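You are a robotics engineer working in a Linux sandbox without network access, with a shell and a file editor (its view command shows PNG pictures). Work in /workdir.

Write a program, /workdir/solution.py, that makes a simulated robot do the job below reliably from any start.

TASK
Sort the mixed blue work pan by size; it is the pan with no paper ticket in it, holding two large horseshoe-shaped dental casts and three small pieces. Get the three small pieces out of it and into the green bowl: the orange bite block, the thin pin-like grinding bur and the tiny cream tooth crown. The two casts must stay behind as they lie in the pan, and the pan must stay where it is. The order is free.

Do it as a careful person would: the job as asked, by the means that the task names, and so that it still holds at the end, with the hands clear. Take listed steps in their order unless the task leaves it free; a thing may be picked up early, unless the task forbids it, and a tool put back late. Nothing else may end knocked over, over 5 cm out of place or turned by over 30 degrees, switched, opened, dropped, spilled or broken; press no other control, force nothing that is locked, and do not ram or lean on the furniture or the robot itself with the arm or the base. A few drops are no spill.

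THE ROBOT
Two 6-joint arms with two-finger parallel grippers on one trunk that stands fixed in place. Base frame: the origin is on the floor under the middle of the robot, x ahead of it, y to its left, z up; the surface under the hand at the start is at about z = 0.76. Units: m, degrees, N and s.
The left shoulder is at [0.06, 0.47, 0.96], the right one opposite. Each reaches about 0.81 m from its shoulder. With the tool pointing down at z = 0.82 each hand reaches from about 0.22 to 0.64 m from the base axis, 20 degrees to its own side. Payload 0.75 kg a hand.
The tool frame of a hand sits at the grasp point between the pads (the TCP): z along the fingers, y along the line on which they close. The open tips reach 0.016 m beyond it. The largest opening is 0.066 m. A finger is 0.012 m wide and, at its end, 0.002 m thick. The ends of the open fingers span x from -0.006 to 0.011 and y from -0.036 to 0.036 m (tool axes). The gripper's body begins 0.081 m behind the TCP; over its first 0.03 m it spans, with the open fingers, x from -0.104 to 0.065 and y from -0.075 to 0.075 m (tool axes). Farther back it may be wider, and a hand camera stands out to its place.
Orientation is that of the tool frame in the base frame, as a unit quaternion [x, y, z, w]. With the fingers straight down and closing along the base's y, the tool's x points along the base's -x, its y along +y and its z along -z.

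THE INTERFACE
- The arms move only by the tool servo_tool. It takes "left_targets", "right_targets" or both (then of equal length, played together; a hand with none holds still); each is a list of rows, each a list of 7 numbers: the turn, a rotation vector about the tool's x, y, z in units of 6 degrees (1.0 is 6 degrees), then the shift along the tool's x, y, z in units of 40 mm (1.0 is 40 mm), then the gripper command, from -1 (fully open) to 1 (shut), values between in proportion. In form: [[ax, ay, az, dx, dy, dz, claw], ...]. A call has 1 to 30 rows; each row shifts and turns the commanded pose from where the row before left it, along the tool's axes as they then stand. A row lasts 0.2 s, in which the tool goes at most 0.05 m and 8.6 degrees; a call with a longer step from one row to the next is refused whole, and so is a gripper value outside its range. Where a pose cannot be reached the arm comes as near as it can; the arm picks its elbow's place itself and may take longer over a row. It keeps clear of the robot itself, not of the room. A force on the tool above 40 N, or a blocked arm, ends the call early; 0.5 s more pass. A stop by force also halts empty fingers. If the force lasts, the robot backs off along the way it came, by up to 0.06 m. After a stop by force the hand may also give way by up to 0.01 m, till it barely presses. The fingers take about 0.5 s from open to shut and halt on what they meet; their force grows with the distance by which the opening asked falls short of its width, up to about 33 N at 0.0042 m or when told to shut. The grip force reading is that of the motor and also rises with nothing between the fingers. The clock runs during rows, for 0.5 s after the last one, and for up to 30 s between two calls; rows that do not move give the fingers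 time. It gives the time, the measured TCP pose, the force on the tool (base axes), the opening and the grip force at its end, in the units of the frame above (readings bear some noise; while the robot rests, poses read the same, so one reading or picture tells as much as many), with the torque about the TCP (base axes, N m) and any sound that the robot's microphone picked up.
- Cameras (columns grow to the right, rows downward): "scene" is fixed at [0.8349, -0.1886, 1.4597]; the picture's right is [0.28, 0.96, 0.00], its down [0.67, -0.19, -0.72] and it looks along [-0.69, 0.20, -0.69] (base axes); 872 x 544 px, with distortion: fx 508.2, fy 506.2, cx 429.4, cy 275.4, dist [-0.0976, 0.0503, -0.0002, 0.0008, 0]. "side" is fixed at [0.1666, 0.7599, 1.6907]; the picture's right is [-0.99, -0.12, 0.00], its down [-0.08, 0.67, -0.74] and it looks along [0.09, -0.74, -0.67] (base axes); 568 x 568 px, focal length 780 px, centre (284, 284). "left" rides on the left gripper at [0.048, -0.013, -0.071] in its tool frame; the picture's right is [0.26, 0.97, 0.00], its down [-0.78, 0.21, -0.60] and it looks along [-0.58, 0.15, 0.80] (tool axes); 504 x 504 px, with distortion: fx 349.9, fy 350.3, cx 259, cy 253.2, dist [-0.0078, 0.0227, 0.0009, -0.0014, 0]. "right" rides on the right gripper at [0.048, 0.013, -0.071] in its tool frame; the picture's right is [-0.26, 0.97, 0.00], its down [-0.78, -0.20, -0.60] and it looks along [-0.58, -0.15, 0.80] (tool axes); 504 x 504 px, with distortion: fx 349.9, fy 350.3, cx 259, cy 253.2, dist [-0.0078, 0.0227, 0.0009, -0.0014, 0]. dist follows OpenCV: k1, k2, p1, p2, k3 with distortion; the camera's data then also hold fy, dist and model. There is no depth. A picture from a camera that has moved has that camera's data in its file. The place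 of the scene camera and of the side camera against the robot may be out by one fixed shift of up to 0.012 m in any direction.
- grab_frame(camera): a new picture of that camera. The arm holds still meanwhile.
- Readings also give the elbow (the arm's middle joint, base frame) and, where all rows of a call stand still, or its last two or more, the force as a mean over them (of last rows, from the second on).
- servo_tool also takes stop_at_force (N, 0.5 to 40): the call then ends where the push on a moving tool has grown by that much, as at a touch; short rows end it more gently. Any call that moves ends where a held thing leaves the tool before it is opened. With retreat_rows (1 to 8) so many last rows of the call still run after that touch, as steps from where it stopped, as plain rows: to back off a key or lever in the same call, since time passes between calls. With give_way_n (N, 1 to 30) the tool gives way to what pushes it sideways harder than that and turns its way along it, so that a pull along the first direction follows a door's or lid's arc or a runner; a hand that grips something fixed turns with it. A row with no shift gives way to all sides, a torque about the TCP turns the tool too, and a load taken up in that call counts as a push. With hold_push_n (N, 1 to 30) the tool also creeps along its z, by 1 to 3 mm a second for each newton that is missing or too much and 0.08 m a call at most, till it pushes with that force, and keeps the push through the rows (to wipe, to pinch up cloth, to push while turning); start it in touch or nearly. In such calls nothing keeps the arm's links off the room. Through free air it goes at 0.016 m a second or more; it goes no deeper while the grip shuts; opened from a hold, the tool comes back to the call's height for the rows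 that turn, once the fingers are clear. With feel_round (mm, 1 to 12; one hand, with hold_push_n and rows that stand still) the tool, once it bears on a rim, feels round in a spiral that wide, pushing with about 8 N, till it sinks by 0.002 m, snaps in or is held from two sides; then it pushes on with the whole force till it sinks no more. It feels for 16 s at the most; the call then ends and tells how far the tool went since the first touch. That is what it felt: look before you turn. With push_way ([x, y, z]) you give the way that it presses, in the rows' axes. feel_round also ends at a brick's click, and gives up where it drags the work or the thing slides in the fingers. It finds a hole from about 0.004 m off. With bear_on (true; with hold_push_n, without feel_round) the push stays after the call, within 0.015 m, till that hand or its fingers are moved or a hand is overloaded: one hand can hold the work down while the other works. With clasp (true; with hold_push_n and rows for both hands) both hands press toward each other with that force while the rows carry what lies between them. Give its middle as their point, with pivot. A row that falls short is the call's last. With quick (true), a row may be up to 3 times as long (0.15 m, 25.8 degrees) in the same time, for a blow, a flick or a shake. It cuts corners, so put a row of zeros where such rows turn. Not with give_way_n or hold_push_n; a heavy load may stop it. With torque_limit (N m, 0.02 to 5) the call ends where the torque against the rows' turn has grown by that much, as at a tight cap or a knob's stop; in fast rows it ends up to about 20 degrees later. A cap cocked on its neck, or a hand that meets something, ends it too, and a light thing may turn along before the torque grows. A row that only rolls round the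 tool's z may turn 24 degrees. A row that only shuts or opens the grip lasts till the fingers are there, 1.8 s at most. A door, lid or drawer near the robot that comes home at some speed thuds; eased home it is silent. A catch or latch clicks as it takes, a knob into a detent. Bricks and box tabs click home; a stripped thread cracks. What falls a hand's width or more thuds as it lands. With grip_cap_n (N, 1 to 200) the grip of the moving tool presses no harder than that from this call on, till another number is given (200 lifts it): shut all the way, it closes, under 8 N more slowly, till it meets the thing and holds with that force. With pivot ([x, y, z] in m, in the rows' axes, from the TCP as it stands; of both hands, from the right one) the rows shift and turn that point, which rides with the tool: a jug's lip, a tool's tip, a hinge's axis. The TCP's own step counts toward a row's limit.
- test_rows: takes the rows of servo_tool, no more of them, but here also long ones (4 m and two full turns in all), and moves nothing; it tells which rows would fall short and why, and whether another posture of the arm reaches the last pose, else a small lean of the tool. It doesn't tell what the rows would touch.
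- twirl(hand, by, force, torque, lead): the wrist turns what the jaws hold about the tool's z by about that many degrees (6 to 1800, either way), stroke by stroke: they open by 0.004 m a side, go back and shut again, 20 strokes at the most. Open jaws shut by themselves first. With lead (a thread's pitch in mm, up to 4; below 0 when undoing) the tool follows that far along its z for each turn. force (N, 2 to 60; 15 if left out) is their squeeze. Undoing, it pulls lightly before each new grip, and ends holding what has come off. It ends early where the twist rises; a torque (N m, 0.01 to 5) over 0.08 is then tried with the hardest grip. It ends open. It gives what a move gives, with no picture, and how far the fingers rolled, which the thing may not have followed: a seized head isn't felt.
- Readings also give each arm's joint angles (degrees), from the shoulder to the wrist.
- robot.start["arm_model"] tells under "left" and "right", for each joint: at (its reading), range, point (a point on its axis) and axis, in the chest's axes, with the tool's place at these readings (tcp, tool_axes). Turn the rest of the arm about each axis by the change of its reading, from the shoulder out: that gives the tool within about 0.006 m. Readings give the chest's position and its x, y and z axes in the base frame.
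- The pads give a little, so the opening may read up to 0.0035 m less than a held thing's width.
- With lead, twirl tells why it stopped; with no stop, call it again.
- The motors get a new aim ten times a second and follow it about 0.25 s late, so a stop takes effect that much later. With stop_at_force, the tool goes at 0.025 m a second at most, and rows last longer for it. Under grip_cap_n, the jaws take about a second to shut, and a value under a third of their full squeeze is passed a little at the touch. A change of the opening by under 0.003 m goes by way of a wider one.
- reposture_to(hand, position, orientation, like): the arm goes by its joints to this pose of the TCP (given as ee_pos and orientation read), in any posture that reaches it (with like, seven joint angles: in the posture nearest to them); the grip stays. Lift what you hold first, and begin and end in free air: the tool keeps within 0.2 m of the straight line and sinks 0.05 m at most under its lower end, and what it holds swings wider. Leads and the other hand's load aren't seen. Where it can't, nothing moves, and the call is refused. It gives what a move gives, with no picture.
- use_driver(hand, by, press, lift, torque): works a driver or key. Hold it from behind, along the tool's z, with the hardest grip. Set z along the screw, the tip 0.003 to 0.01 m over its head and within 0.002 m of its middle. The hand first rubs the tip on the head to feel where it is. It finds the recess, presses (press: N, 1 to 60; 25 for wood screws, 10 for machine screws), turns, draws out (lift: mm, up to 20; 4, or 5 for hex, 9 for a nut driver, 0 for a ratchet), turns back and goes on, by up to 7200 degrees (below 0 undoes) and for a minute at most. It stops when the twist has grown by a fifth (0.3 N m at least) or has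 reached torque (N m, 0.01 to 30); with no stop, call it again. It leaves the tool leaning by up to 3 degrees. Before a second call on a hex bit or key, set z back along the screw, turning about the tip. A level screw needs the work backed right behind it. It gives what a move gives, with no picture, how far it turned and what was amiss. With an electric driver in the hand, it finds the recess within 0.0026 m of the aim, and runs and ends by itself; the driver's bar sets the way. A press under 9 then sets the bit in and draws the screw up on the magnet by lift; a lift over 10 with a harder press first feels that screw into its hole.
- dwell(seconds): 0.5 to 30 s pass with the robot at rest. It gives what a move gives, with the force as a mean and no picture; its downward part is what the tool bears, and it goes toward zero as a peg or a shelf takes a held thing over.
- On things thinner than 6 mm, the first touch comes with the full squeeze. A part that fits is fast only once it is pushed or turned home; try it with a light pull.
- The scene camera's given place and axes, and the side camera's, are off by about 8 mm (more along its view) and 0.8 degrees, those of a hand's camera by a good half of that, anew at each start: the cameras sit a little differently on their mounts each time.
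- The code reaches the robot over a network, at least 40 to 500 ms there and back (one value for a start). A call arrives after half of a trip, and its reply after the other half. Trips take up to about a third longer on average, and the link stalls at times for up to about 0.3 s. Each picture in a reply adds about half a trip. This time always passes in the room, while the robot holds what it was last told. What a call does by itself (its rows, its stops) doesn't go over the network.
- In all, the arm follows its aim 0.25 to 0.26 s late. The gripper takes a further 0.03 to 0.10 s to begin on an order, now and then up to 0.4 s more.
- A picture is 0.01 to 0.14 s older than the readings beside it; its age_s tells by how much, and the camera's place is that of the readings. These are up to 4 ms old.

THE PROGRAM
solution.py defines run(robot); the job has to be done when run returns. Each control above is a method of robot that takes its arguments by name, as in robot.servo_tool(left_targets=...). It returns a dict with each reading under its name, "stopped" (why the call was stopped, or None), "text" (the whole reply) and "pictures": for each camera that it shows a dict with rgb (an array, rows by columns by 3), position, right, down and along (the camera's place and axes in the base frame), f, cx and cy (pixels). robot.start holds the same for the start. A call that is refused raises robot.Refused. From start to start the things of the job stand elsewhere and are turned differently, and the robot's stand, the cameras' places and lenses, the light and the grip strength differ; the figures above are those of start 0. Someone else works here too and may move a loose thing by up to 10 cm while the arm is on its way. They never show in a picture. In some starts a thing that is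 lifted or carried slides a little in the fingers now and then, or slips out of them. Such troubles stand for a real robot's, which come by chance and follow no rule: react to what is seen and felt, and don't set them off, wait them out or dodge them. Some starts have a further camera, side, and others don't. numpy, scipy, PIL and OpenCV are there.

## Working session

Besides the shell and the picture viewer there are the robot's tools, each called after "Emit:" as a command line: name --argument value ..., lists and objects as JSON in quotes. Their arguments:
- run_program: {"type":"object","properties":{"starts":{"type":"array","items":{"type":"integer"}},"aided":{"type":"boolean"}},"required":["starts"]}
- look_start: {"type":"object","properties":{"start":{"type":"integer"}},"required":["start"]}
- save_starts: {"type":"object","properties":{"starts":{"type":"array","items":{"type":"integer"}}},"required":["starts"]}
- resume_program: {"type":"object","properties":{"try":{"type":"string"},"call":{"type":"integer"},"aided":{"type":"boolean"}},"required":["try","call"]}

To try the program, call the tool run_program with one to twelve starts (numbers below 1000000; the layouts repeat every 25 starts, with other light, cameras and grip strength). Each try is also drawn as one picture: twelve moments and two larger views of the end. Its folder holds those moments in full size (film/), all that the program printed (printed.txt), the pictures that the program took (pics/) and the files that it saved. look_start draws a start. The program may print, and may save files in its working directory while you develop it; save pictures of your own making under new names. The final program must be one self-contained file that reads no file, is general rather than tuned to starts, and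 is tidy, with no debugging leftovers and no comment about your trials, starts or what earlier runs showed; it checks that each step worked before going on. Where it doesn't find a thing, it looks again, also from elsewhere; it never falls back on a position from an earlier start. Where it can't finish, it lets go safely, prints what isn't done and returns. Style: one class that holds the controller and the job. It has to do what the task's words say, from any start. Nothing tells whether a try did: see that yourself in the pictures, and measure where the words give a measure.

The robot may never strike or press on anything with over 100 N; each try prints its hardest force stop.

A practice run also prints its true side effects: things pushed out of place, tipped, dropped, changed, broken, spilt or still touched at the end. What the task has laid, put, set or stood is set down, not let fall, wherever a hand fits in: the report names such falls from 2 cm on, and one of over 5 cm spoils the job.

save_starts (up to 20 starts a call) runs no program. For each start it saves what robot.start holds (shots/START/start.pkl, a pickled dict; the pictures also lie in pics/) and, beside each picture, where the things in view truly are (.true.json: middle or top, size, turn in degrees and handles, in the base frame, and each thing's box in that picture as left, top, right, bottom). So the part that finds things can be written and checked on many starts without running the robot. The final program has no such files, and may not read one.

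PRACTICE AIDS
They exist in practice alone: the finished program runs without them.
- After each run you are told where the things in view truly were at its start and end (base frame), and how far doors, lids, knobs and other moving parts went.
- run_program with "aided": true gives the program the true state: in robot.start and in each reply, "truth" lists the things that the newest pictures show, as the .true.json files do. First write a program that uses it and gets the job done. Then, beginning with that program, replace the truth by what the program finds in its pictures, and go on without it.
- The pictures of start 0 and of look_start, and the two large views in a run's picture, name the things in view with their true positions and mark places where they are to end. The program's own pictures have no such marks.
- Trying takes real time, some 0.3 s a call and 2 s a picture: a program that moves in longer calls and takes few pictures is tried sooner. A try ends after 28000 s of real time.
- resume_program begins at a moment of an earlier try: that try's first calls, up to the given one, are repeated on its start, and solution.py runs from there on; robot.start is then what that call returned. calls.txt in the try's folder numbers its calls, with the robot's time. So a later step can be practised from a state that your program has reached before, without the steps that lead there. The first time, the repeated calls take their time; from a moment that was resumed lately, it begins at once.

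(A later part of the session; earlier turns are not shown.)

```bash
cd /workdir; ls; ls dev; cat dev/geo.py
```

```text
dev
pics
runs
shots
solution.py
start0
a1.py
a10.py
a10_lib.py
a11.py
a12.py
a2.py
a3.py
a4.py
a5.py
a6.py
a7.py
a8.py
a9.py
base0.py
common.py
geo.py
kin.py
lamp.py
m1.png
m2.png
mont.py
poses.pkl
tab.py
vl.py
import numpy as np,cv2
from scipy.spatial.transform import Rotation as Ro
def rot(v): return cv2.Rodrigues(np.asarray(v,float))[0]
def project(pic,R,t,X):
    c=(X-t)@R; z=np.maximum(c[...,2],1e-3); x=c[...,0]/z; y=c[...,1]/z
    k1,k2,p1,p2,k3=pic.get('dist',np.zeros(5)); r=np.minimum(x*x+y*y,2.0); k=1+r*(k1+r*(k2+r*k3))
    return np.stack([pic['f']*(x*k+2*p1*x*y+p2*(r+2*x*x))+pic['cx'],pic.get('fy',pic['f'])*(y*k+p1*(r+2*y*y)+2*p2*x*y)+pic['cy']],-1)
def rays(pic,uv):
    K=np.array([[pic['f'],0,pic['cx']],[0,pic.get('fy',pic['f']),pic['cy']],[0,0,1.]])
    n=cv2.undistortPoints(np.asarray(uv,float).reshape(-1,1,2),K,np.asarray(pic.get('dist',np.zeros(5)),float))[:,0]
    return np.c_[n,np.ones(len(n))]
def sample(im,uv):
    return cv2.remap(im,uv[...,0].astype(np.float32),uv[...,1].astype(np.float32),cv2.INTER_LINEAR,borderMode=cv2.BORDER_CONSTANT,borderValue=(np.nan,)*3)
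def seg(a,b,step):
    a=np.array(a,float);b=np.array(b,float);n=max(2,int(np.linalg.norm(b-a)/step));s=(np.arange(n)+.5)/n
    return a+s[:,None]*(b-a),np.tile((b-a)/np.linalg.norm(b-a),(n,1))
PAN=dict(wl=.082,yb=.166,ys=-.0937,hf=.0333,yf=-.169,wb=.0777,wi=.0746,yi=.1635,yi2=-.162,H=.075)
def pan_edges(g):
    wl,yb,ys,hf,yf,wb,wi,yi,yi2,H=(g[k] for k in('wl','yb','ys','hf','yf','wb','wi','yi','yi2','H'))
    E=[]
    for s in(-1,1):
        E+=[((s*wl,ys,H),(s*wl,yb,H),'rim'),((s*wb,ys,H),(s*wb,-.165,hf),'slope'),((s*wb,-.165,0),(s*wb,yb,0),'base'),((s*wb,yb,0),(s*wb,yb,H),'post'),((s*wi,yi2,.003),(s*wi,yi,.003),'floor')]
    E+=[((-wl,yb,H),(wl,yb,H),'end'),((-wl,yf,hf),(wl,yf,hf),'lip'),((-wb,yb,0),(wb,yb,0),'base2'),((-wb,-.165,0),(wb,-.165,0),'base3'),((-wi,yi,.003),(wi,yi,.003),'floor2')]
    return E
def pan_top(y,g=PAN): return np.interp(y,[-.165,g['ys']],[g['hf'],g['H']])
def pan_hit(o,d,g=PAN,w=None):
    """distance along rays d from o (pan frame) to the first wall / floor"""
    best=np.full(len(d),np.inf);wb=w or g['wb']+.0015
    for ax,v in((0,wb),(0,-wb),(1,g['yb']),(1,-.167),(2,.003)):
        with np.errstate(all='ignore'): s=(v-o[ax])/d[:,ax]
        p=o+s[:,None]*d
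        ok=(s>0)&(np.abs(p[:,0])<wb+1e-6)&(p[:,1]<g['yb']+1e-6)&(p[:,1]>-.167-1e-6)&(p[:,2]>0)&(p[:,2]<pan_top(p[:,1],g))
        best=np.where(ok&(s<best),s,best)
    return best
def feats(rgb):
    f=cv2.GaussianBlur(rgb.astype(np.float32),(0,0),0.7);R,G,B=f[...,0],f[...,1],f[...,2]
    blue=np.clip(((B-np.maximum(R,G))-0.1*B)/(B+40)/0.25,0,1)
    green=np.clip((G-np.maximum(R,B))/(G+30)/0.15,0,1)
    return dict(lin=np.maximum(B-(R+G)/2,0)*(G<B+5),blue=blue.astype(np.float32),green=green.astype(np.float32),f=f)
def step_search(img,uv,n,rad,thr,w=3,signed=True):
    """img falls from inside to outside along +n"""
    s=np.arange(-rad-w,rad+w+1);P=sample(img,uv[:,None]+s[None,:,None]*n[:,None])
    k=np.r_[np.ones(w),0,-np.ones(w)]/w
    r=sum(k[i]*P[:,i:i+2*rad+1] for i in range(2*w+1))
    r=np.nan_to_num(r if signed else (np.linalg.norm(r,axis=-1)),nan=0)
    j=np.clip((r*(1-.3*(s[w:-w]/rad)**2)).argmax(1),1,2*rad-1);i=np.arange(len(uv));a,b,c=r[i,j-1],r[i,j],r[i,j+1]
    off=np.clip(.5*(a-c)/np.minimum(a-2*b+c,-1e-6),-1,1)
    return j-rad+off,b>thr
def pan_matches(pic,F,R,t,pan,rad,g=PAN,step=.008,inner=False):
    Rp=rot([0,0,pan[2]]);tp=np.array([pan[0],pan[1],.76]);Rl=Rp.T@R;tl=Rp.T@(t-tp)
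    E=pan_edges(g);S=[seg(a,b,step) for a,b,_ in E];X=np.vstack([s[0] for s in S]);T=np.vstack([s[1] for s in S])
    eid=np.concatenate([np.full(len(s[0]),i) for i,s in enumerate(S)]);fl=np.array([E[i][2].startswith('floor') for i in eid])
    uv=project(pic,Rl,tl,X);d=project(pic,Rl,tl,X+1e-3*T)-uv;n=np.c_[-d[:,1],d[:,0]]/(np.linalg.norm(d,axis=1)[:,None]+1e-9)
    h,w=pic['rgb'].shape[:2];ok=((X-tl)@Rl[:,2]>.03)&(uv[:,0]>3)&(uv[:,0]<w-4)&(uv[:,1]>3)&(uv[:,1]<h-4)
    v=X-tl;N=np.cross(v,T);N/=np.linalg.norm(N,axis=1)[:,None];N*=np.sign(((project(pic,Rl,tl,X+1e-3*N)-uv)*n).sum(1))[:,None]
    a=np.isfinite(pan_hit(tl,v+.005*N,g));b=np.isfinite(pan_hit(tl,v-.005*N,g))
    sil=ok&(a!=b)&~fl;n=np.where((a&~fl)[:,None],-n,n)
    vis=ok&fl&(pan_hit(tl,v+[0,0,-.004],g,g['wi']+.0005)>.9)&inner
    off=np.zeros(len(X));good=np.zeros(len(X),bool)
    if sil.any():
        o,good[sil]=step_search(F['blue'],uv[sil],n[sil],rad,.35);o2,g2=step_search(F['lin'],uv[sil]+o[:,None]*n[sil],n[sil],4,12,w=2);off[sil]=o+o2;good[sil]&=g2&(np.abs(o2)<3.5)
    if vis.any(): off[vis],good[vis]=step_search(F['f'],uv[vis],n[vis],rad,8,signed=False)
    return X[good],T[good],(uv+off[:,None]*n)[good],n[good],eid[good]
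MOUNT={}
for _h,_s in(('left',-1),('right',1)):
    _R=Ro.from_matrix(np.array([[-.256*_s,.967,0],[-.776,-.205*_s,-.597],[-.577,-.153*_s,.802]]).T).as_matrix()
    MOUNT[_h]=(_R,np.array([.048,.0127*_s,-.071]))
FING=np.array([(.0188,.0238,-.035),(.0088,.0018,.0152),(.0088,0.,.0152),(-.001,0.,.0152),(-.0208,.0053,-.04)])
def finger_pts(w,G=FING):
    X=[];T=[];N=[]
    for s in(-1,1):
        P=G*[1,s,1]+[0,s*w/2,0];mid=(P[0]+P[4]+P[2])/3
        for a,b,l in((P[1],P[0],np.linspace(.04,.6,14)),(P[2],P[3],np.linspace(.2,.8,5)),(P[3],P[4],np.linspace(.05,.55,12))):
            X+=[a+l[:,None]*(b-a)];T+=[np.tile((b-a)/np.linalg.norm(b-a),(len(l),1))];N+=[np.tile(mid,(len(l),1))]
    return np.vstack(X),np.vstack(T),np.vstack(N)
def finger_matches(pic,F,R,t,w,rad,G=FING):
    X,T,M=finger_pts(w,G);uv=project(pic,R,t,X);d=project(pic,R,t,X+1e-3*T)-uv;n=np.c_[-d[:,1],d[:,0]]/np.linalg.norm(d,axis=1)[:,None]
    n*=np.sign(((uv-project(pic,R,t,M))*n).sum(1))[:,None]
    V=F['f'].max(2)
    o,good=step_search(-np.log(V+25),uv,n,rad,.3);o2,g2=step_search(-V,uv+o[:,None]*n,n,3,12,w=2);U=uv+(o+o2)[:,None]*n
    good&=g2&(sample(V,(U-4*n)[None])[0]<125)
    return good,U,n

def finger_mask(pic,R,t,w,grow=4):
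    m=np.zeros(pic['rgb'].shape[:2],np.uint8);pin={k:pic[k] for k in('f','fy','cx','cy')}
    for s in(-1,1):
        P=np.vstack([[(.021,.06,-.036),(.021,.02,-.036),(.0178,.0216,-.030)],FING[1:],[(-.03,.008,-.066),(-.03,.06,-.066),(0.0,.07,-.05)]])*[1,s,1]+[0,s*w/2,0]
        c=(P-t)@R;uv=c[:,:2]/np.maximum(c[:,2:],.004)*pic['f']+[pic['cx'],pic['cy']]
        cv2.fillPoly(m,[uv.round().astype(np.int32)],1)
    return cv2.dilate(m,np.ones((2*grow+1,)*2,np.uint8))
def bowl_matches(pic,F,R,t,c,rad,r0=.0633,z0=.843):
    a=np.linspace(0,2*np.pi,60,endpoint=False);o=np.c_[np.cos(a),np.sin(a),0*a];X=np.array([c[0],c[1],z0])+r0*o
    uv=project(pic,R,t,X);d=project(pic,R,t,X+1e-3*np.cross([0,0,1],o))-uv;n=np.c_[-d[:,1],d[:,0]]/(np.linalg.norm(d,axis=1)[:,None]+1e-9)
    n*=np.sign(((project(pic,R,t,X+1e-3*o)-uv)*n).sum(1))[:,None]
    ok=(((t-X)*(o+[0,0,-.15])).sum(1)<0)&((X-t)@R[:,2]>.02)
    f=F['f'];lin=np.maximum(f[...,1]-np.maximum(f[...,0],f[...,2]),0)
    o1,g=step_search(F['green'],uv,n,rad,.45);o2,g2=step_search(lin,uv+o1[:,None]*n,n,4,6,w=2);g&=g2&ok
    return o[g],(uv+(o1+o2)[:,None]*n)[g],n[g]
```

```bash
cd /workdir; cat dev/kin.py dev/base0.py dev/common.py dev/mont.py dev/a10_lib.py dev/lamp.py
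```

```text
import numpy as np
from scipy.spatial.transform import Rotation as Ro
class Arm:
    def __init__(s,start,h):
        m=start['arm_model'][h]; k=[0,1,3,4,5,6]; c=np.array(start['chest position'])
        s.q0=np.radians(np.array(m['at'])[k]); s.pt=np.array(m['point'])[k]+c; s.ax=np.array(m['axis'])[k]; s.ax/=np.linalg.norm(s.ax,axis=1)[:,None]
        s.tcp=np.array(m['tcp'])+c; s.R0=Ro.from_matrix(np.array(m['tool_axes']).T).as_matrix()
    def fk(s,q):
        R=np.eye(3);t=np.zeros(3);P=[];A=[]
        for j in range(6):
            P.append(R@s.pt[j]+t);A.append(R@s.ax[j])
            Q=Ro.from_rotvec(s.ax[j]*(q[j]-s.q0[j])).as_matrix()
            t=t+R@(s.pt[j]-Q@s.pt[j]);R=R@Q
        p=R@s.tcp+t;P=np.array(P);A=np.array(A)
        return p,R@s.R0,np.vstack([np.cross(A,p-P).T,A.T]),P
    def ik(s,p,R,q):
        q=q.copy()
        for _ in range(40):
            a,B,J,_=s.fk(q);e=np.r_[p-a,Ro.from_matrix(R@B.T).as_rotvec()]
            if np.abs(e).max()<1e-6:break
            d=np.linalg.solve(J.T@J+1e-7*np.eye(6),J.T@e);q+=d*min(1,0.3/np.abs(d).max())
        return q
def joints(o,h): return np.radians(np.array(o[h+'_joint angles'])[[0,1,3,4,5,6]])
import pickle
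import numpy as np
from scipy.spatial.transform import Rotation as Ro
np.set_printoptions(precision=4,suppress=True,linewidth=200)
DOWN=np.diag([-1.,1,-1])
def orient(yaw,lean=0,to=(1,0)):
    to=np.array([to[0],to[1],0.]);to/=np.linalg.norm(to)
    return (Ro.from_rotvec(np.radians(lean)*np.cross([0,0,-1],to))*Ro.from_rotvec([0,0,np.radians(yaw)])).as_matrix()@DOWN
class B:
    def __init__(s,robot):
        s.r=robot;s.last=robot.start;s.log=[]
        s.cmd={h:s.pose(h) for h in('left','right')};s.g={'left':-1,'right':-1}
        s.keep('start',None)
    def pose(s,h): return np.array(s.last[h+'_ee_pos']),Ro.from_quat(s.last[h+'_orientation']).as_matrix()
    def keep(s,tag,h,o=None):
        o=o or s.last
        s.log.append(dict(tag=tag,hand=h,cmd=dict(s.cmd),g=dict(s.g),o=o))
    def dump(s): pickle.dump(s.log,open('log.pkl','wb'))
    def go(s,h,p=None,R=None,g=None,step=0.02,tag='',hold=0,**kw):
        p0,R0=s.cmd[h];p=p0 if p is None else np.array(p,float);R=R0 if R is None else R
        if g is not None:s.g[h]=g
        rv=Ro.from_matrix(R0.T@R).as_rotvec()
        n=int(max(1,np.ceil(np.linalg.norm(p-p0)/step),np.ceil(np.degrees(np.linalg.norm(rv))/6)))
        rows=[];Rk=R0
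        for k in range(n):
            rows.append([*(np.degrees(rv)/n/6),*(Rk.T@(p-p0)/n/0.04),s.g[h]]);Rk=Rk@Ro.from_rotvec(rv/n).as_matrix()
        rows+=[[0]*6+[s.g[h]]]*hold
        rows=[[float(v) for v in r] for r in rows]
        s.last=s.r.servo_tool(**{h+'_targets':rows},**kw);s.cmd[h]=(p,R)
        s.show(h,tag);s.keep(tag,h)
    def show(s,h,tag):
        q,Q=s.pose(h);p,R=s.cmd[h];o=s.last
        print(f"{len(s.log):3d} {tag:10s} t={o['time_s']:.1f} pos",q,'err mm',np.round((q-p)*1e3,1),'rot',np.round(np.degrees(Ro.from_matrix(Q@R.T).as_rotvec()),1),'F',o[h+'_ft_force'],'w',o[h+'_grip_width'],o[h+'_grip_force'],o['stopped'] or '',list(o.get('pictures',{})))
    def grab(s,c,tag=''):
        o=s.r.grab_frame(camera=c);s.keep(tag,c,o);return o
    def truth(s,n):
        t=s.r.start['truth']
        if isinstance(t,dict): t=t.get('things',t)
        return [x for x in t if x['name']==n][0]
import json,glob,pickle,os,numpy as np,cv2
def load(s):
    d=pickle.load(open(f'/workdir/shots/{s}/start.pkl','rb'))
    tr={c:json.load(open(f'/workdir/shots/{s}/pics/000_{c}.true.json'))['things'] for c in d['pictures']}
    return d,tr
def allthings(tr):
    th={}
    for c in tr:
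        for t in tr[c]: th[t['name'] if t['name'] not in('dental cast',) else t['name']+str(t['centre'])]=t
    return th
def KD(p):
    return np.array([[p['f'],0,p['cx']],[0,p.get('fy',p['f']),p['cy']],[0,0,1.]]),np.array(p.get('dist',np.zeros(5)),float)
def RT(p):
    R=np.array([p['right'],p['down'],p['along']],float).T
    u,s,v=np.linalg.svd(R); return u@v,np.array(p['position'],float)
def proj(p,X,R=None,t=None):
    K,D=KD(p)
    if R is None: R,t=RT(p)
    Xc=(np.atleast_2d(X)-t)@R
    return cv2.projectPoints(Xc.astype(float),np.zeros(3),np.zeros(3),K,D)[0][:,0]
import sys,cv2,numpy as np
def mont(files,cols,scale=1.0,out='dev/m.png',labels=None):
    ims=[cv2.imread(f) if isinstance(f,str) else f for f in files]
    ims=[cv2.resize(i,None,fx=scale,fy=scale,interpolation=cv2.INTER_AREA if scale<1 else cv2.INTER_CUBIC) for i in ims]
    h=max(i.shape[0] for i in ims);w=max(i.shape[1] for i in ims)
    rows=(len(ims)+cols-1)//cols
    M=np.zeros((rows*h,cols*w,3),np.uint8)
    for k,i in enumerate(ims):
        r,c=divmod(k,cols);M[r*h:r*h+i.shape[0],c*w:c*w+i.shape[1]]=i
        if labels: cv2.putText(M,str(labels[k]),(c*w+4,r*h+16),0,0.5,(0,255,255),1)
    cv2.imwrite(out,M)
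if __name__=='__main__':
    mont(sys.argv[4:],int(sys.argv[1]),float(sys.argv[2]),sys.argv[3],labels=[f.split('/')[-1] if 'shots' not in f else f.split('/')[1] for f in sys.argv[4:]])
import numpy as np
def solve(res,e,e0,P,sg,it=4):
    for _ in range(it):
        r=res(e);J=np.array([(res(e+1e-5*d)-r)/1e-5 for d in np.eye(len(e))]).T;w=1/(1+(r/sg)**2)/sg**2/3
        H=J.T@(J*w[:,None])+P;e=e-np.linalg.solve(H,J.T@(w*r)+P@(e-e0))
    return e,H
import numpy as np
from scipy.spatial.transform import Rotation as Ro
def lamp_points(head,yaw):
    a=np.linspace(0,2*np.pi,60);Rl=Ro.from_rotvec([0.0686,-0.504,0]);P=[]
    for h,r in((0,.092),(.02,.083),(.04,.072),(.06,.06),(.08,.045),(.1,.03),(.13,.028),(.16,.028)):
        P.append(np.array([0.0325,-0.0016,-0.078])+Rl.apply(np.c_[r*np.cos(a),r*np.sin(a),0*a+h]))
    return Ro.from_rotvec([0,0,yaw]).apply(np.vstack(P))+head
def arm_clear(arm,q,LP):
    p,R,_,P=arm.fk(q);best=1
    for a,b,r in((P[1],P[2],.03),(P[2],P[3],.025),(P[3],P[4],.033),(P[4],P[5],.03),(p+R@[-.06,0,-.125],p+R@[-.08,0,-.115],.028),(p+R@[0,-.055,-.1],p+R@[0,.055,-.1],.03)):
        s=np.clip((LP-a)@(b-a)/((b-a)@(b-a)),0,1);best=min(best,np.linalg.norm(LP-a-s[:,None]*(b-a),axis=1).min()-r)
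    return best
```

View /workdir/start0/pics/000_scene.png

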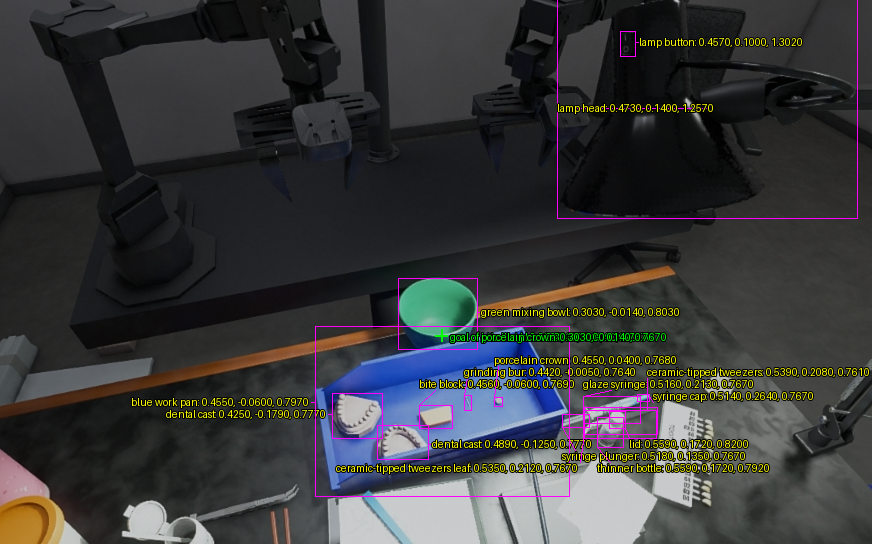

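```bash
cd /workdir; cat dev/a8.py dev/a10.py dev/a11.py dev/a12.py dev/vl.py; sed -n '/^def run/,$p' solution.py
```

```text
import sys,pickle; sys.path.insert(0,'dev')
from common import load,RT
from geo import *
from mont import mont
def handpics(run):
    L=pickle.load(open(run+'/log.pkl','rb'));last=L[0]['o']
    for i,e in enumerate(L):
        if 'time_s' in e['o']: last=e['o']
        for c,p in e['o'].get('pictures',{}).items():
            if c in('left','right'): yield i,e['tag'],c,p,last
def mount(p,o,h):
    R=Ro.from_quat(o[h+'_orientation']).as_matrix();Rc,t=RT(p);return R.T@Rc,R.T@(t-o[h+'_ee_pos'])
if __name__=='__main__':
    ims=[]
    for run,tags in(('runs/004_start26',('bb81r','bur805','g.5')),('runs/004_start2',('bur83','bur805','shut'))):
        for i,tag,h,p,o in handpics(run):
            if i==0: print(run,h,mount(p,o,h)[1].round(4))
            if tag not in tags:continue
            R,t=mount(p,o,h);w=o[h+'_grip_width'];im=cv2.resize((255*(p['rgb'][:,:,::-1]/255.)**.55).astype(np.uint8),None,fx=1.25,fy=1.25);print(tag,t.round(4))
            for s in(-1,1):
                X=np.array([(0.028,s*(w/2+.022),-.035),(.006,s*(w/2+.002),.016),(.006,s*w/2,.016),(-.006,s*w/2,.016),(-.028,s*(w/2+.004),-.04)])
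                cv2.polylines(im,[(project(p,R,t,X)*1.25).round().astype(np.int32)],False,(0,255,255),1)
            ims.append(im[130:560])
    mont(ims,3,1,'dev/m1.png')
import sys,pickle,glob; sys.path.insert(0,'dev')
from geo import *
from kin import Arm,joints
from mont import mont
from a8 import handpics
np.set_printoptions(precision=1,suppress=True,linewidth=200,floatmode='fixed',sign=' ')
def solve(res,e,e0,P,sg,it=4):
    for _ in range(it):
        r=res(e);J=np.array([(res(e+1e-5*d)-r)/1e-5 for d in np.eye(len(e))]).T;w=1/(1+(r/sg)**2)/sg**2/3
        H=J.T@(J*w[:,None])+P;e=e-np.linalg.solve(H,J.T@(w*r)+P@(e-e0))
    return e,H
out=[]
for run in sys.argv[1:]:
    L=pickle.load(open(run+'/log.pkl','rb'));T={t['name']:t for t in L[0]['o']['truth']};th=T['blue work pan'];pan=[*th['centre'][:2],np.radians(th['yaw'])];bowl=np.array(T['green mixing bowl']['centre'])
    Rp=rot([0,0,pan[2]]);tp=np.array([pan[0],pan[1],.76])
    pics=[(i,tag,h,p,o,feats(p['rgb'])) for i,tag,h,p,o in handpics(run) if i];h=pics[0][2];R0,t0=MOUNT[h];m=np.zeros(6)
    for rad in(35,25,12,6,4):
        Q=[(p,o[h+'_grip_width'],finger_matches(p,F,rot(m[:3])@R0,t0+m[3:],o[h+'_grip_width'],rad)) for _,_,_,p,o,F in pics if o[h+'_grip_width']>.012]
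        m,_=solve(lambda x:np.concatenate([((project(p,rot(x[:3])@R0,t0+x[3:],finger_pts(w)[0])-U)*n).sum(1)[g] for p,w,(g,U,n) in Q]),m,0*m,np.diag(1/np.r_[[.006]*3,[.0035]*3]**2),max(.7,rad/4))
    Rm,tm=rot(m[:3])@R0,t0+m[3:];e=np.zeros(6);ims=[];print(run,'mount',np.degrees(m[:3]),m[3:]*1e3)
    for k,(i,tag,h,p,o,F) in enumerate(pics):
        Rr=Ro.from_quat(o[h+'_orientation']).as_matrix();pr=np.array(o[h+'_ee_pos']);fm=finger_mask(p,Rm,tm,o[h+'_grip_width']).astype(np.float32)
        cam=lambda e:(rot(e[:3])@Rr@Rm,pr+e[3:]+rot(e[:3])@Rr@tm)
        P=np.diag(1/np.r_[[.05 if k==0 else .015]*3,[.006 if k==0 else .002]*3]**2);e0=e.copy()
        for rad in((50,40,30,20,12,6,4,4) if k==0 else (20,12,6,4,4)):
            X,_,U,n,eid=pan_matches(p,F,*cam(e),pan,rad,step=.005,inner=rad<7);O,U2,n2=bowl_matches(p,F,*cam(e),bowl,rad)
            W=np.vstack([X@Rp.T+tp,[bowl[0],bowl[1],.843]+.0633*O]);U=np.vstack([U,U2]);n=np.vstack([n,n2])
            if len(U)==0:break
            g=sample(fm,U[None])[0]<.5;W,U,n=W[g],U[g],n[g]
            res=lambda e:((project(p,*cam(e),W)-U)*n).sum(1)
            e,H=solve(res,e,e0,P,max(.7,rad/4))
        sd=np.sqrt(np.diag(np.linalg.inv(H)));r=res(e) if len(U) else np.zeros(0)
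        print(f'  {tag:8s} n={len(U):3d} rot',np.degrees(e[:3]),'sd',np.degrees(sd[:3]),' t',e[3:]*1e3,'sd',sd[3:]*1e3)
        out.append((run,tag,h,joints(o,h),pr,Rr,e.copy(),H-P))
        im=p['rgb'][:,:,::-1].copy();im[fm>0,2]+=40
        for u,x in zip(U,r):cv2.circle(im,tuple(int(a+.5) for a in u),2,(0,255,255) if abs(x)<1 else (0,0,255),-1)
        for nme in('porcelain crown','grinding bur','bite block'): cv2.circle(im,tuple(int(a+.5) for a in project(p,*cam(e),np.array(T[nme]['centre']))),3,(0,0,255),1)
        ims.append(im)
    mont([ims[i] for i in(0,1,2,3,5,7,10,13,16,17,18,19)  if i<len(ims)],4,.8,'dev/m1.png')
pickle.dump(out,open('dev/poses.pkl','wb'))
import sys,pickle,glob; sys.path.insert(0,'dev')
from geo import *
from kin import Arm,joints
from a8 import handpics
from a10_lib import solve
from scipy.optimize import least_squares
np.set_printoptions(precision=2,suppress=True,linewidth=200,floatmode='fixed',sign=' ')
out=pickle.load(open('dev/poses.pkl','rb'))
exec(open('dev/a5.py').read().split('def blobs')[1].split('for run in')[0].join(['def blobs','']))
g=dict(PAN);keys=list(g);RUN=[]
for run in sys.argv[2:]:
    L=pickle.load(open(run+'/log.pkl','rb'));T={t['name']:t for t in L[0]['o']['truth']};th=T['blue work pan'];pan=[*th['centre'][:2],np.radians(th['yaw'])];bowl=np.array(T['green mixing bowl']['centre'])
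    pics=[(i,tag,h,p,o,feats(p['rgb'])) for i,tag,h,p,o in handpics(run) if i];h=pics[0][2];R0,t0=MOUNT[h];m=np.zeros(6);arm=Arm(L[0]['o'],h)
    for rad in(35,25,12,6,4):
        Q=[(p,o[h+'_grip_width'],finger_matches(p,F,rot(m[:3])@R0,t0+m[3:],o[h+'_grip_width'],rad)) for _,_,_,p,o,F in pics if o[h+'_grip_width']>.012]
        m,_=solve(lambda x:np.concatenate([((project(p,rot(x[:3])@R0,t0+x[3:],finger_pts(w)[0])-U)*n).sum(1)[g_] for p,w,(g_,U,n) in Q]),m,0*m,np.diag(1/np.r_[[.006]*3,[.0035]*3]**2),max(.7,rad/4))
    V=[]
    for (i,tag,h,p,o,F),oo in zip(pics,[o for o in out if o[0]==run]):
        Rr=oo[5];pr=oo[4];J=arm.fk(oo[3])[2];V.append(dict(tag=tag,p=p,F=F,Rr=Rr,pr=pr,J=np.vstack([J[3:],J[:3]]),e=oo[6],fm=finger_mask(p,rot(m[:3])@R0,t0+m[3:],o[h+'_grip_width']).astype(np.float32),bl=blobs(p['rgb'])))
    RUN.append(dict(V=V,Rm=rot(m[:3])@R0,tm=t0+m[3:],pan=pan,bowl=bowl,T=T,x=np.zeros(12)))
mode=sys.argv[1];gv=np.r_[[g[k] for k in keys],.0633,.843];gv0=gv.copy()
def cam(r,v,e): return rot(e[:3])@v['Rr']@r['Rm'],v['pr']+e[3:]+rot(e[:3])@v['Rr']@r['tm']
def err(v,x): return (v['J']@x[:6] if mode!='const' else 0)+(x[6:] if mode!='joint' else 0)
for it,rad in enumerate((8,8,6,6,5,4,4)):
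    Hs=np.zeros((12,12));bs=np.zeros(12);g=dict(zip(keys,gv));E0=pan_edges(g)
    for r in RUN:
        Rp=rot([0,0,r['pan'][2]]);tp=np.array([*r['pan'][:2],.76])
        for v in r['V']:
            p=v['p'];c=cam(r,v,v['e'] if it==0 else err(v,r['x']));X,_,U,n,eid=pan_matches(p,v['F'],*c,r['pan'],rad,g,step=.008,inner=True)
            k=(sample(v['fm'],U[None])[0]<.5)&np.array([not E0[i][2].startswith(('base','post')) for i in eid]) if len(U) else np.zeros(0,bool);X,U,n,eid=X[k],U[k],n[k],eid[k]
            A=np.array([E0[i][0] for i in eid]).reshape(-1,3);B=np.array([E0[i][1] for i in eid]).reshape(-1,3);v['m']=(eid,np.linalg.norm(X-A,axis=1)/np.linalg.norm(B-A,axis=1),U,n)
            O,U,n=bowl_matches(p,v['F'],*c,r['bowl'],rad,*gv[-2:]);k=sample(v['fm'],U[None])[0]<.5 if len(U) else np.zeros(0,bool);v['b']=(O[k],U[k],n[k])
            X=np.array(r['T']['porcelain crown']['centre']);u=project(p,*c,X);_,_,st,cen=v['bl'];Ar=95e-6*(350/np.linalg.norm(X-c[1]))**2
            ok=[k for k in range(1,len(st)) if .7*Ar<st[k,4]<2*Ar and np.linalg.norm(cen[k]-u)<18];v['c']=cen[ok[0]] if ok and 'bowl' not in v['tag'] else None
        def res(y,split=False):
            E=pan_edges(dict(zip(keys,y[12:])));A=np.array([e[0] for e in E]);B=np.array([e[1] for e in E]);o=[]
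            for v in r['V']:
                c=cam(r,v,err(v,y[:12]));eid,lam,U,n=v['m'];O,U2,n2=v['b']
                a=((project(v['p'],*c,(A[eid]+lam[:,None]*(B[eid]-A[eid]))@Rp.T+tp)-U)*n).sum(1);b=((project(v['p'],*c,[*r['bowl'][:2],y[-1]]+y[-2]*O)-U2)*n2).sum(1)
                cc=np.tile(project(v['p'],*c,np.array(r['T']['porcelain crown']['centre']))-v['c'],6) if v['c'] is not None else np.zeros(0)
                o.append((a,b,cc))
            return o if split else np.concatenate([np.concatenate(q) for q in o])
        P=np.zeros((24,24));P[:12,:12]=np.diag(1/np.r_[[.08]*6,[.05]*3,[.01]*3]**2)
        for _ in range(8 if it==0 else 3):
            y=np.r_[r['x'],gv];rr=res(y);J=np.array([(res(y+1e-5*q)-rr)/1e-5 for q in np.eye(24)]).T;sg=max(1.,np.median(np.abs(rr))*1.5);w=1/(1+(rr/sg)**2)/sg**2/3
            H=J.T@(J*w[:,None])+P;b=J.T@(w*rr)+P@y;r['x']=r['x']-np.linalg.solve(H[:12,:12],b[:12])
        K=H[12:,:12]@np.linalg.inv(H[:12,:12]);Hs+=H[12:,12:]-K@H[:12,12:];bs+=b[12:]-K@b[:12]
        if it==6:
            print('n',len(rr),'med',np.median(np.abs(rr)).round(2),'dq',np.degrees(r['x'][:6]),'const',np.degrees(r['x'][6:9]),r['x'][9:]*1e3,'| err',np.degrees(err(r['V'][5],r['x'])[:3]),err(r['V'][5],r['x'])[3:]*1e3)
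            if mode=='both':print('  '.join(f"{v['tag']}:{np.median(np.abs(np.r_[a,b,0])):.1f}"+(f"({c[0]:.1f},{c[1]:.1f})" if len(c) else '') for v,(a,b,c) in zip(r['V'],res(y,True))))
    Pg=np.eye(12)/.002**2;gv=gv-np.linalg.solve(Hs+Pg,bs+Pg@(gv-gv0))
print(mode,dict(zip(keys+['br','bz'],np.round(gv,4).tolist())))
import sys; sys.path.insert(0,'dev')
from common import *
from kin import *
from lamp import *
exec(open('dev/base0.py').read().split('class B')[0])
for s,h in((1,'left'),(4,'left'),(5,'left'),(0,'left'),(2,'right')):
    d,tr=load(s);th=allthings(tr);pan=th['blue work pan'];yaw=pan['yaw'];LP=lamp_points(np.array(th['lamp head']['centre']),np.radians(yaw));arm=Arm(d,h);Rz=Ro.from_rotvec([0,0,np.radians(yaw)])
    print('start',s,h,'at start',[round(arm_clear(Arm(d,k),joints(d,k),LP)*1e3) for k in('left','right')])
    for z in(0.89,0.875,0.85,0.825):
        row=[]
        for x,y in((-.143,.04),(-.08,.04),(-.03,.04),(0,0),(0,.04),(0,.07),(0,.1),(0,.14),(-.05,.14),(.05,.1)):
            p=np.array(pan['centre'])+Rz.apply([x,y,0]);p[2]=z;q=arm.ik(p,orient(yaw),joints(d,h))
            row.append(round(arm_clear(arm,q,LP)*1e3) if np.linalg.norm(arm.fk(q)[0]-p)<1e-3 else None)
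        print('  z',z,row)
import sys,pickle; sys.path.insert(0,'dev')
from mont import mont
L=pickle.load(open(sys.argv[1]+'/log.pkl','rb'))
ims=[];lab=[]
for i,e in enumerate(L[1:],1):
    for c,p in e['o'].get('pictures',{}).items():
        if c in('left','right'): ims.append(p['rgb'][:,:,::-1].copy());lab.append(f"{i} {e['tag']}")
mont(ims,int(sys.argv[2]),float(sys.argv[3]),'dev/m1.png',lab)
def run(robot):
    b=B(robot)
    try:
        T=lambda n:np.array(b.truth(n)['centre'])
        pan,bowl,bur,cr,bb=map(T,('blue work pan','green mixing bowl','grinding bur','porcelain crown','bite block'))
        yaw=b.truth('blue work pan')['yaw']
        h='left' if yaw==0 else 'right'
        ex=orient(yaw)@[-1,0,0];ey=orient(yaw)@[0,1,0]
        if h=='left': b.go('right',[0.27,-0.3,1.03],tag='park',step=0.03)
        p=b.cmd[h][0]
        def at(c,z,dx=0,dy=0,tag='',R=None,g=None,pic=True):
            q=c+dx*ex+dy*ey;q[2]=z
            b.go(h,q,R,g,tag=tag,hold=1)
            if pic:b.grab(h,tag)
        b.go(h,[p[0]-0.01,p[1],0.905],orient(yaw),tag='down');b.grab(h,'down')
        at(bowl,0.9,tag='bowl')
        at(bowl,0.9,0.06,tag='between')
        at(pan,0.89,-0.02,0.03,tag='pan')
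        at(bur,0.86,tag='bur86')
        at(bur,0.83,tag='bur83')
        at(bur,0.83,g=1,tag='shut')
        at(bur,0.83,g=0.5,tag='g.5')
        at(bur,0.805,g=0,tag='bur805')
        at(bur,0.785,tag='bur785')
        at(bur,0.776,tag='bur776')
        at(bur,0.85,tag='up85')
        at(cr,0.84,tag='cr84')
        at(cr,0.80,tag='cr80')
        at(cr,0.785,tag='cr785')
        at(cr,0.86,tag='up86',pic=False)
        at(bur,0.86,g=-1,tag='b86',pic=False)
        if yaw!=0 or pan[1]>0:
            at(bb,0.85,tag='bb85')
            at(bb,0.85,R=orient(yaw-90),g=-0.4,tag='bb85r')
            at(bb,0.81,tag='bb81r')
            at(bb,0.91,tag='bb91',pic=False)
        else: at(bur,0.905,dy=-0.02,tag='up',pic=False)
        at(bowl,0.905,R=orient(yaw),g=0.5,tag='bowl')
        at(bowl,0.85,tag='bowl85')
        at(bowl,0.805,tag='bowl805')
        b.grab('scene');b.grab('side')
        at(bowl,0.91,tag='out',pic=False)
    finally: b.dump()
```

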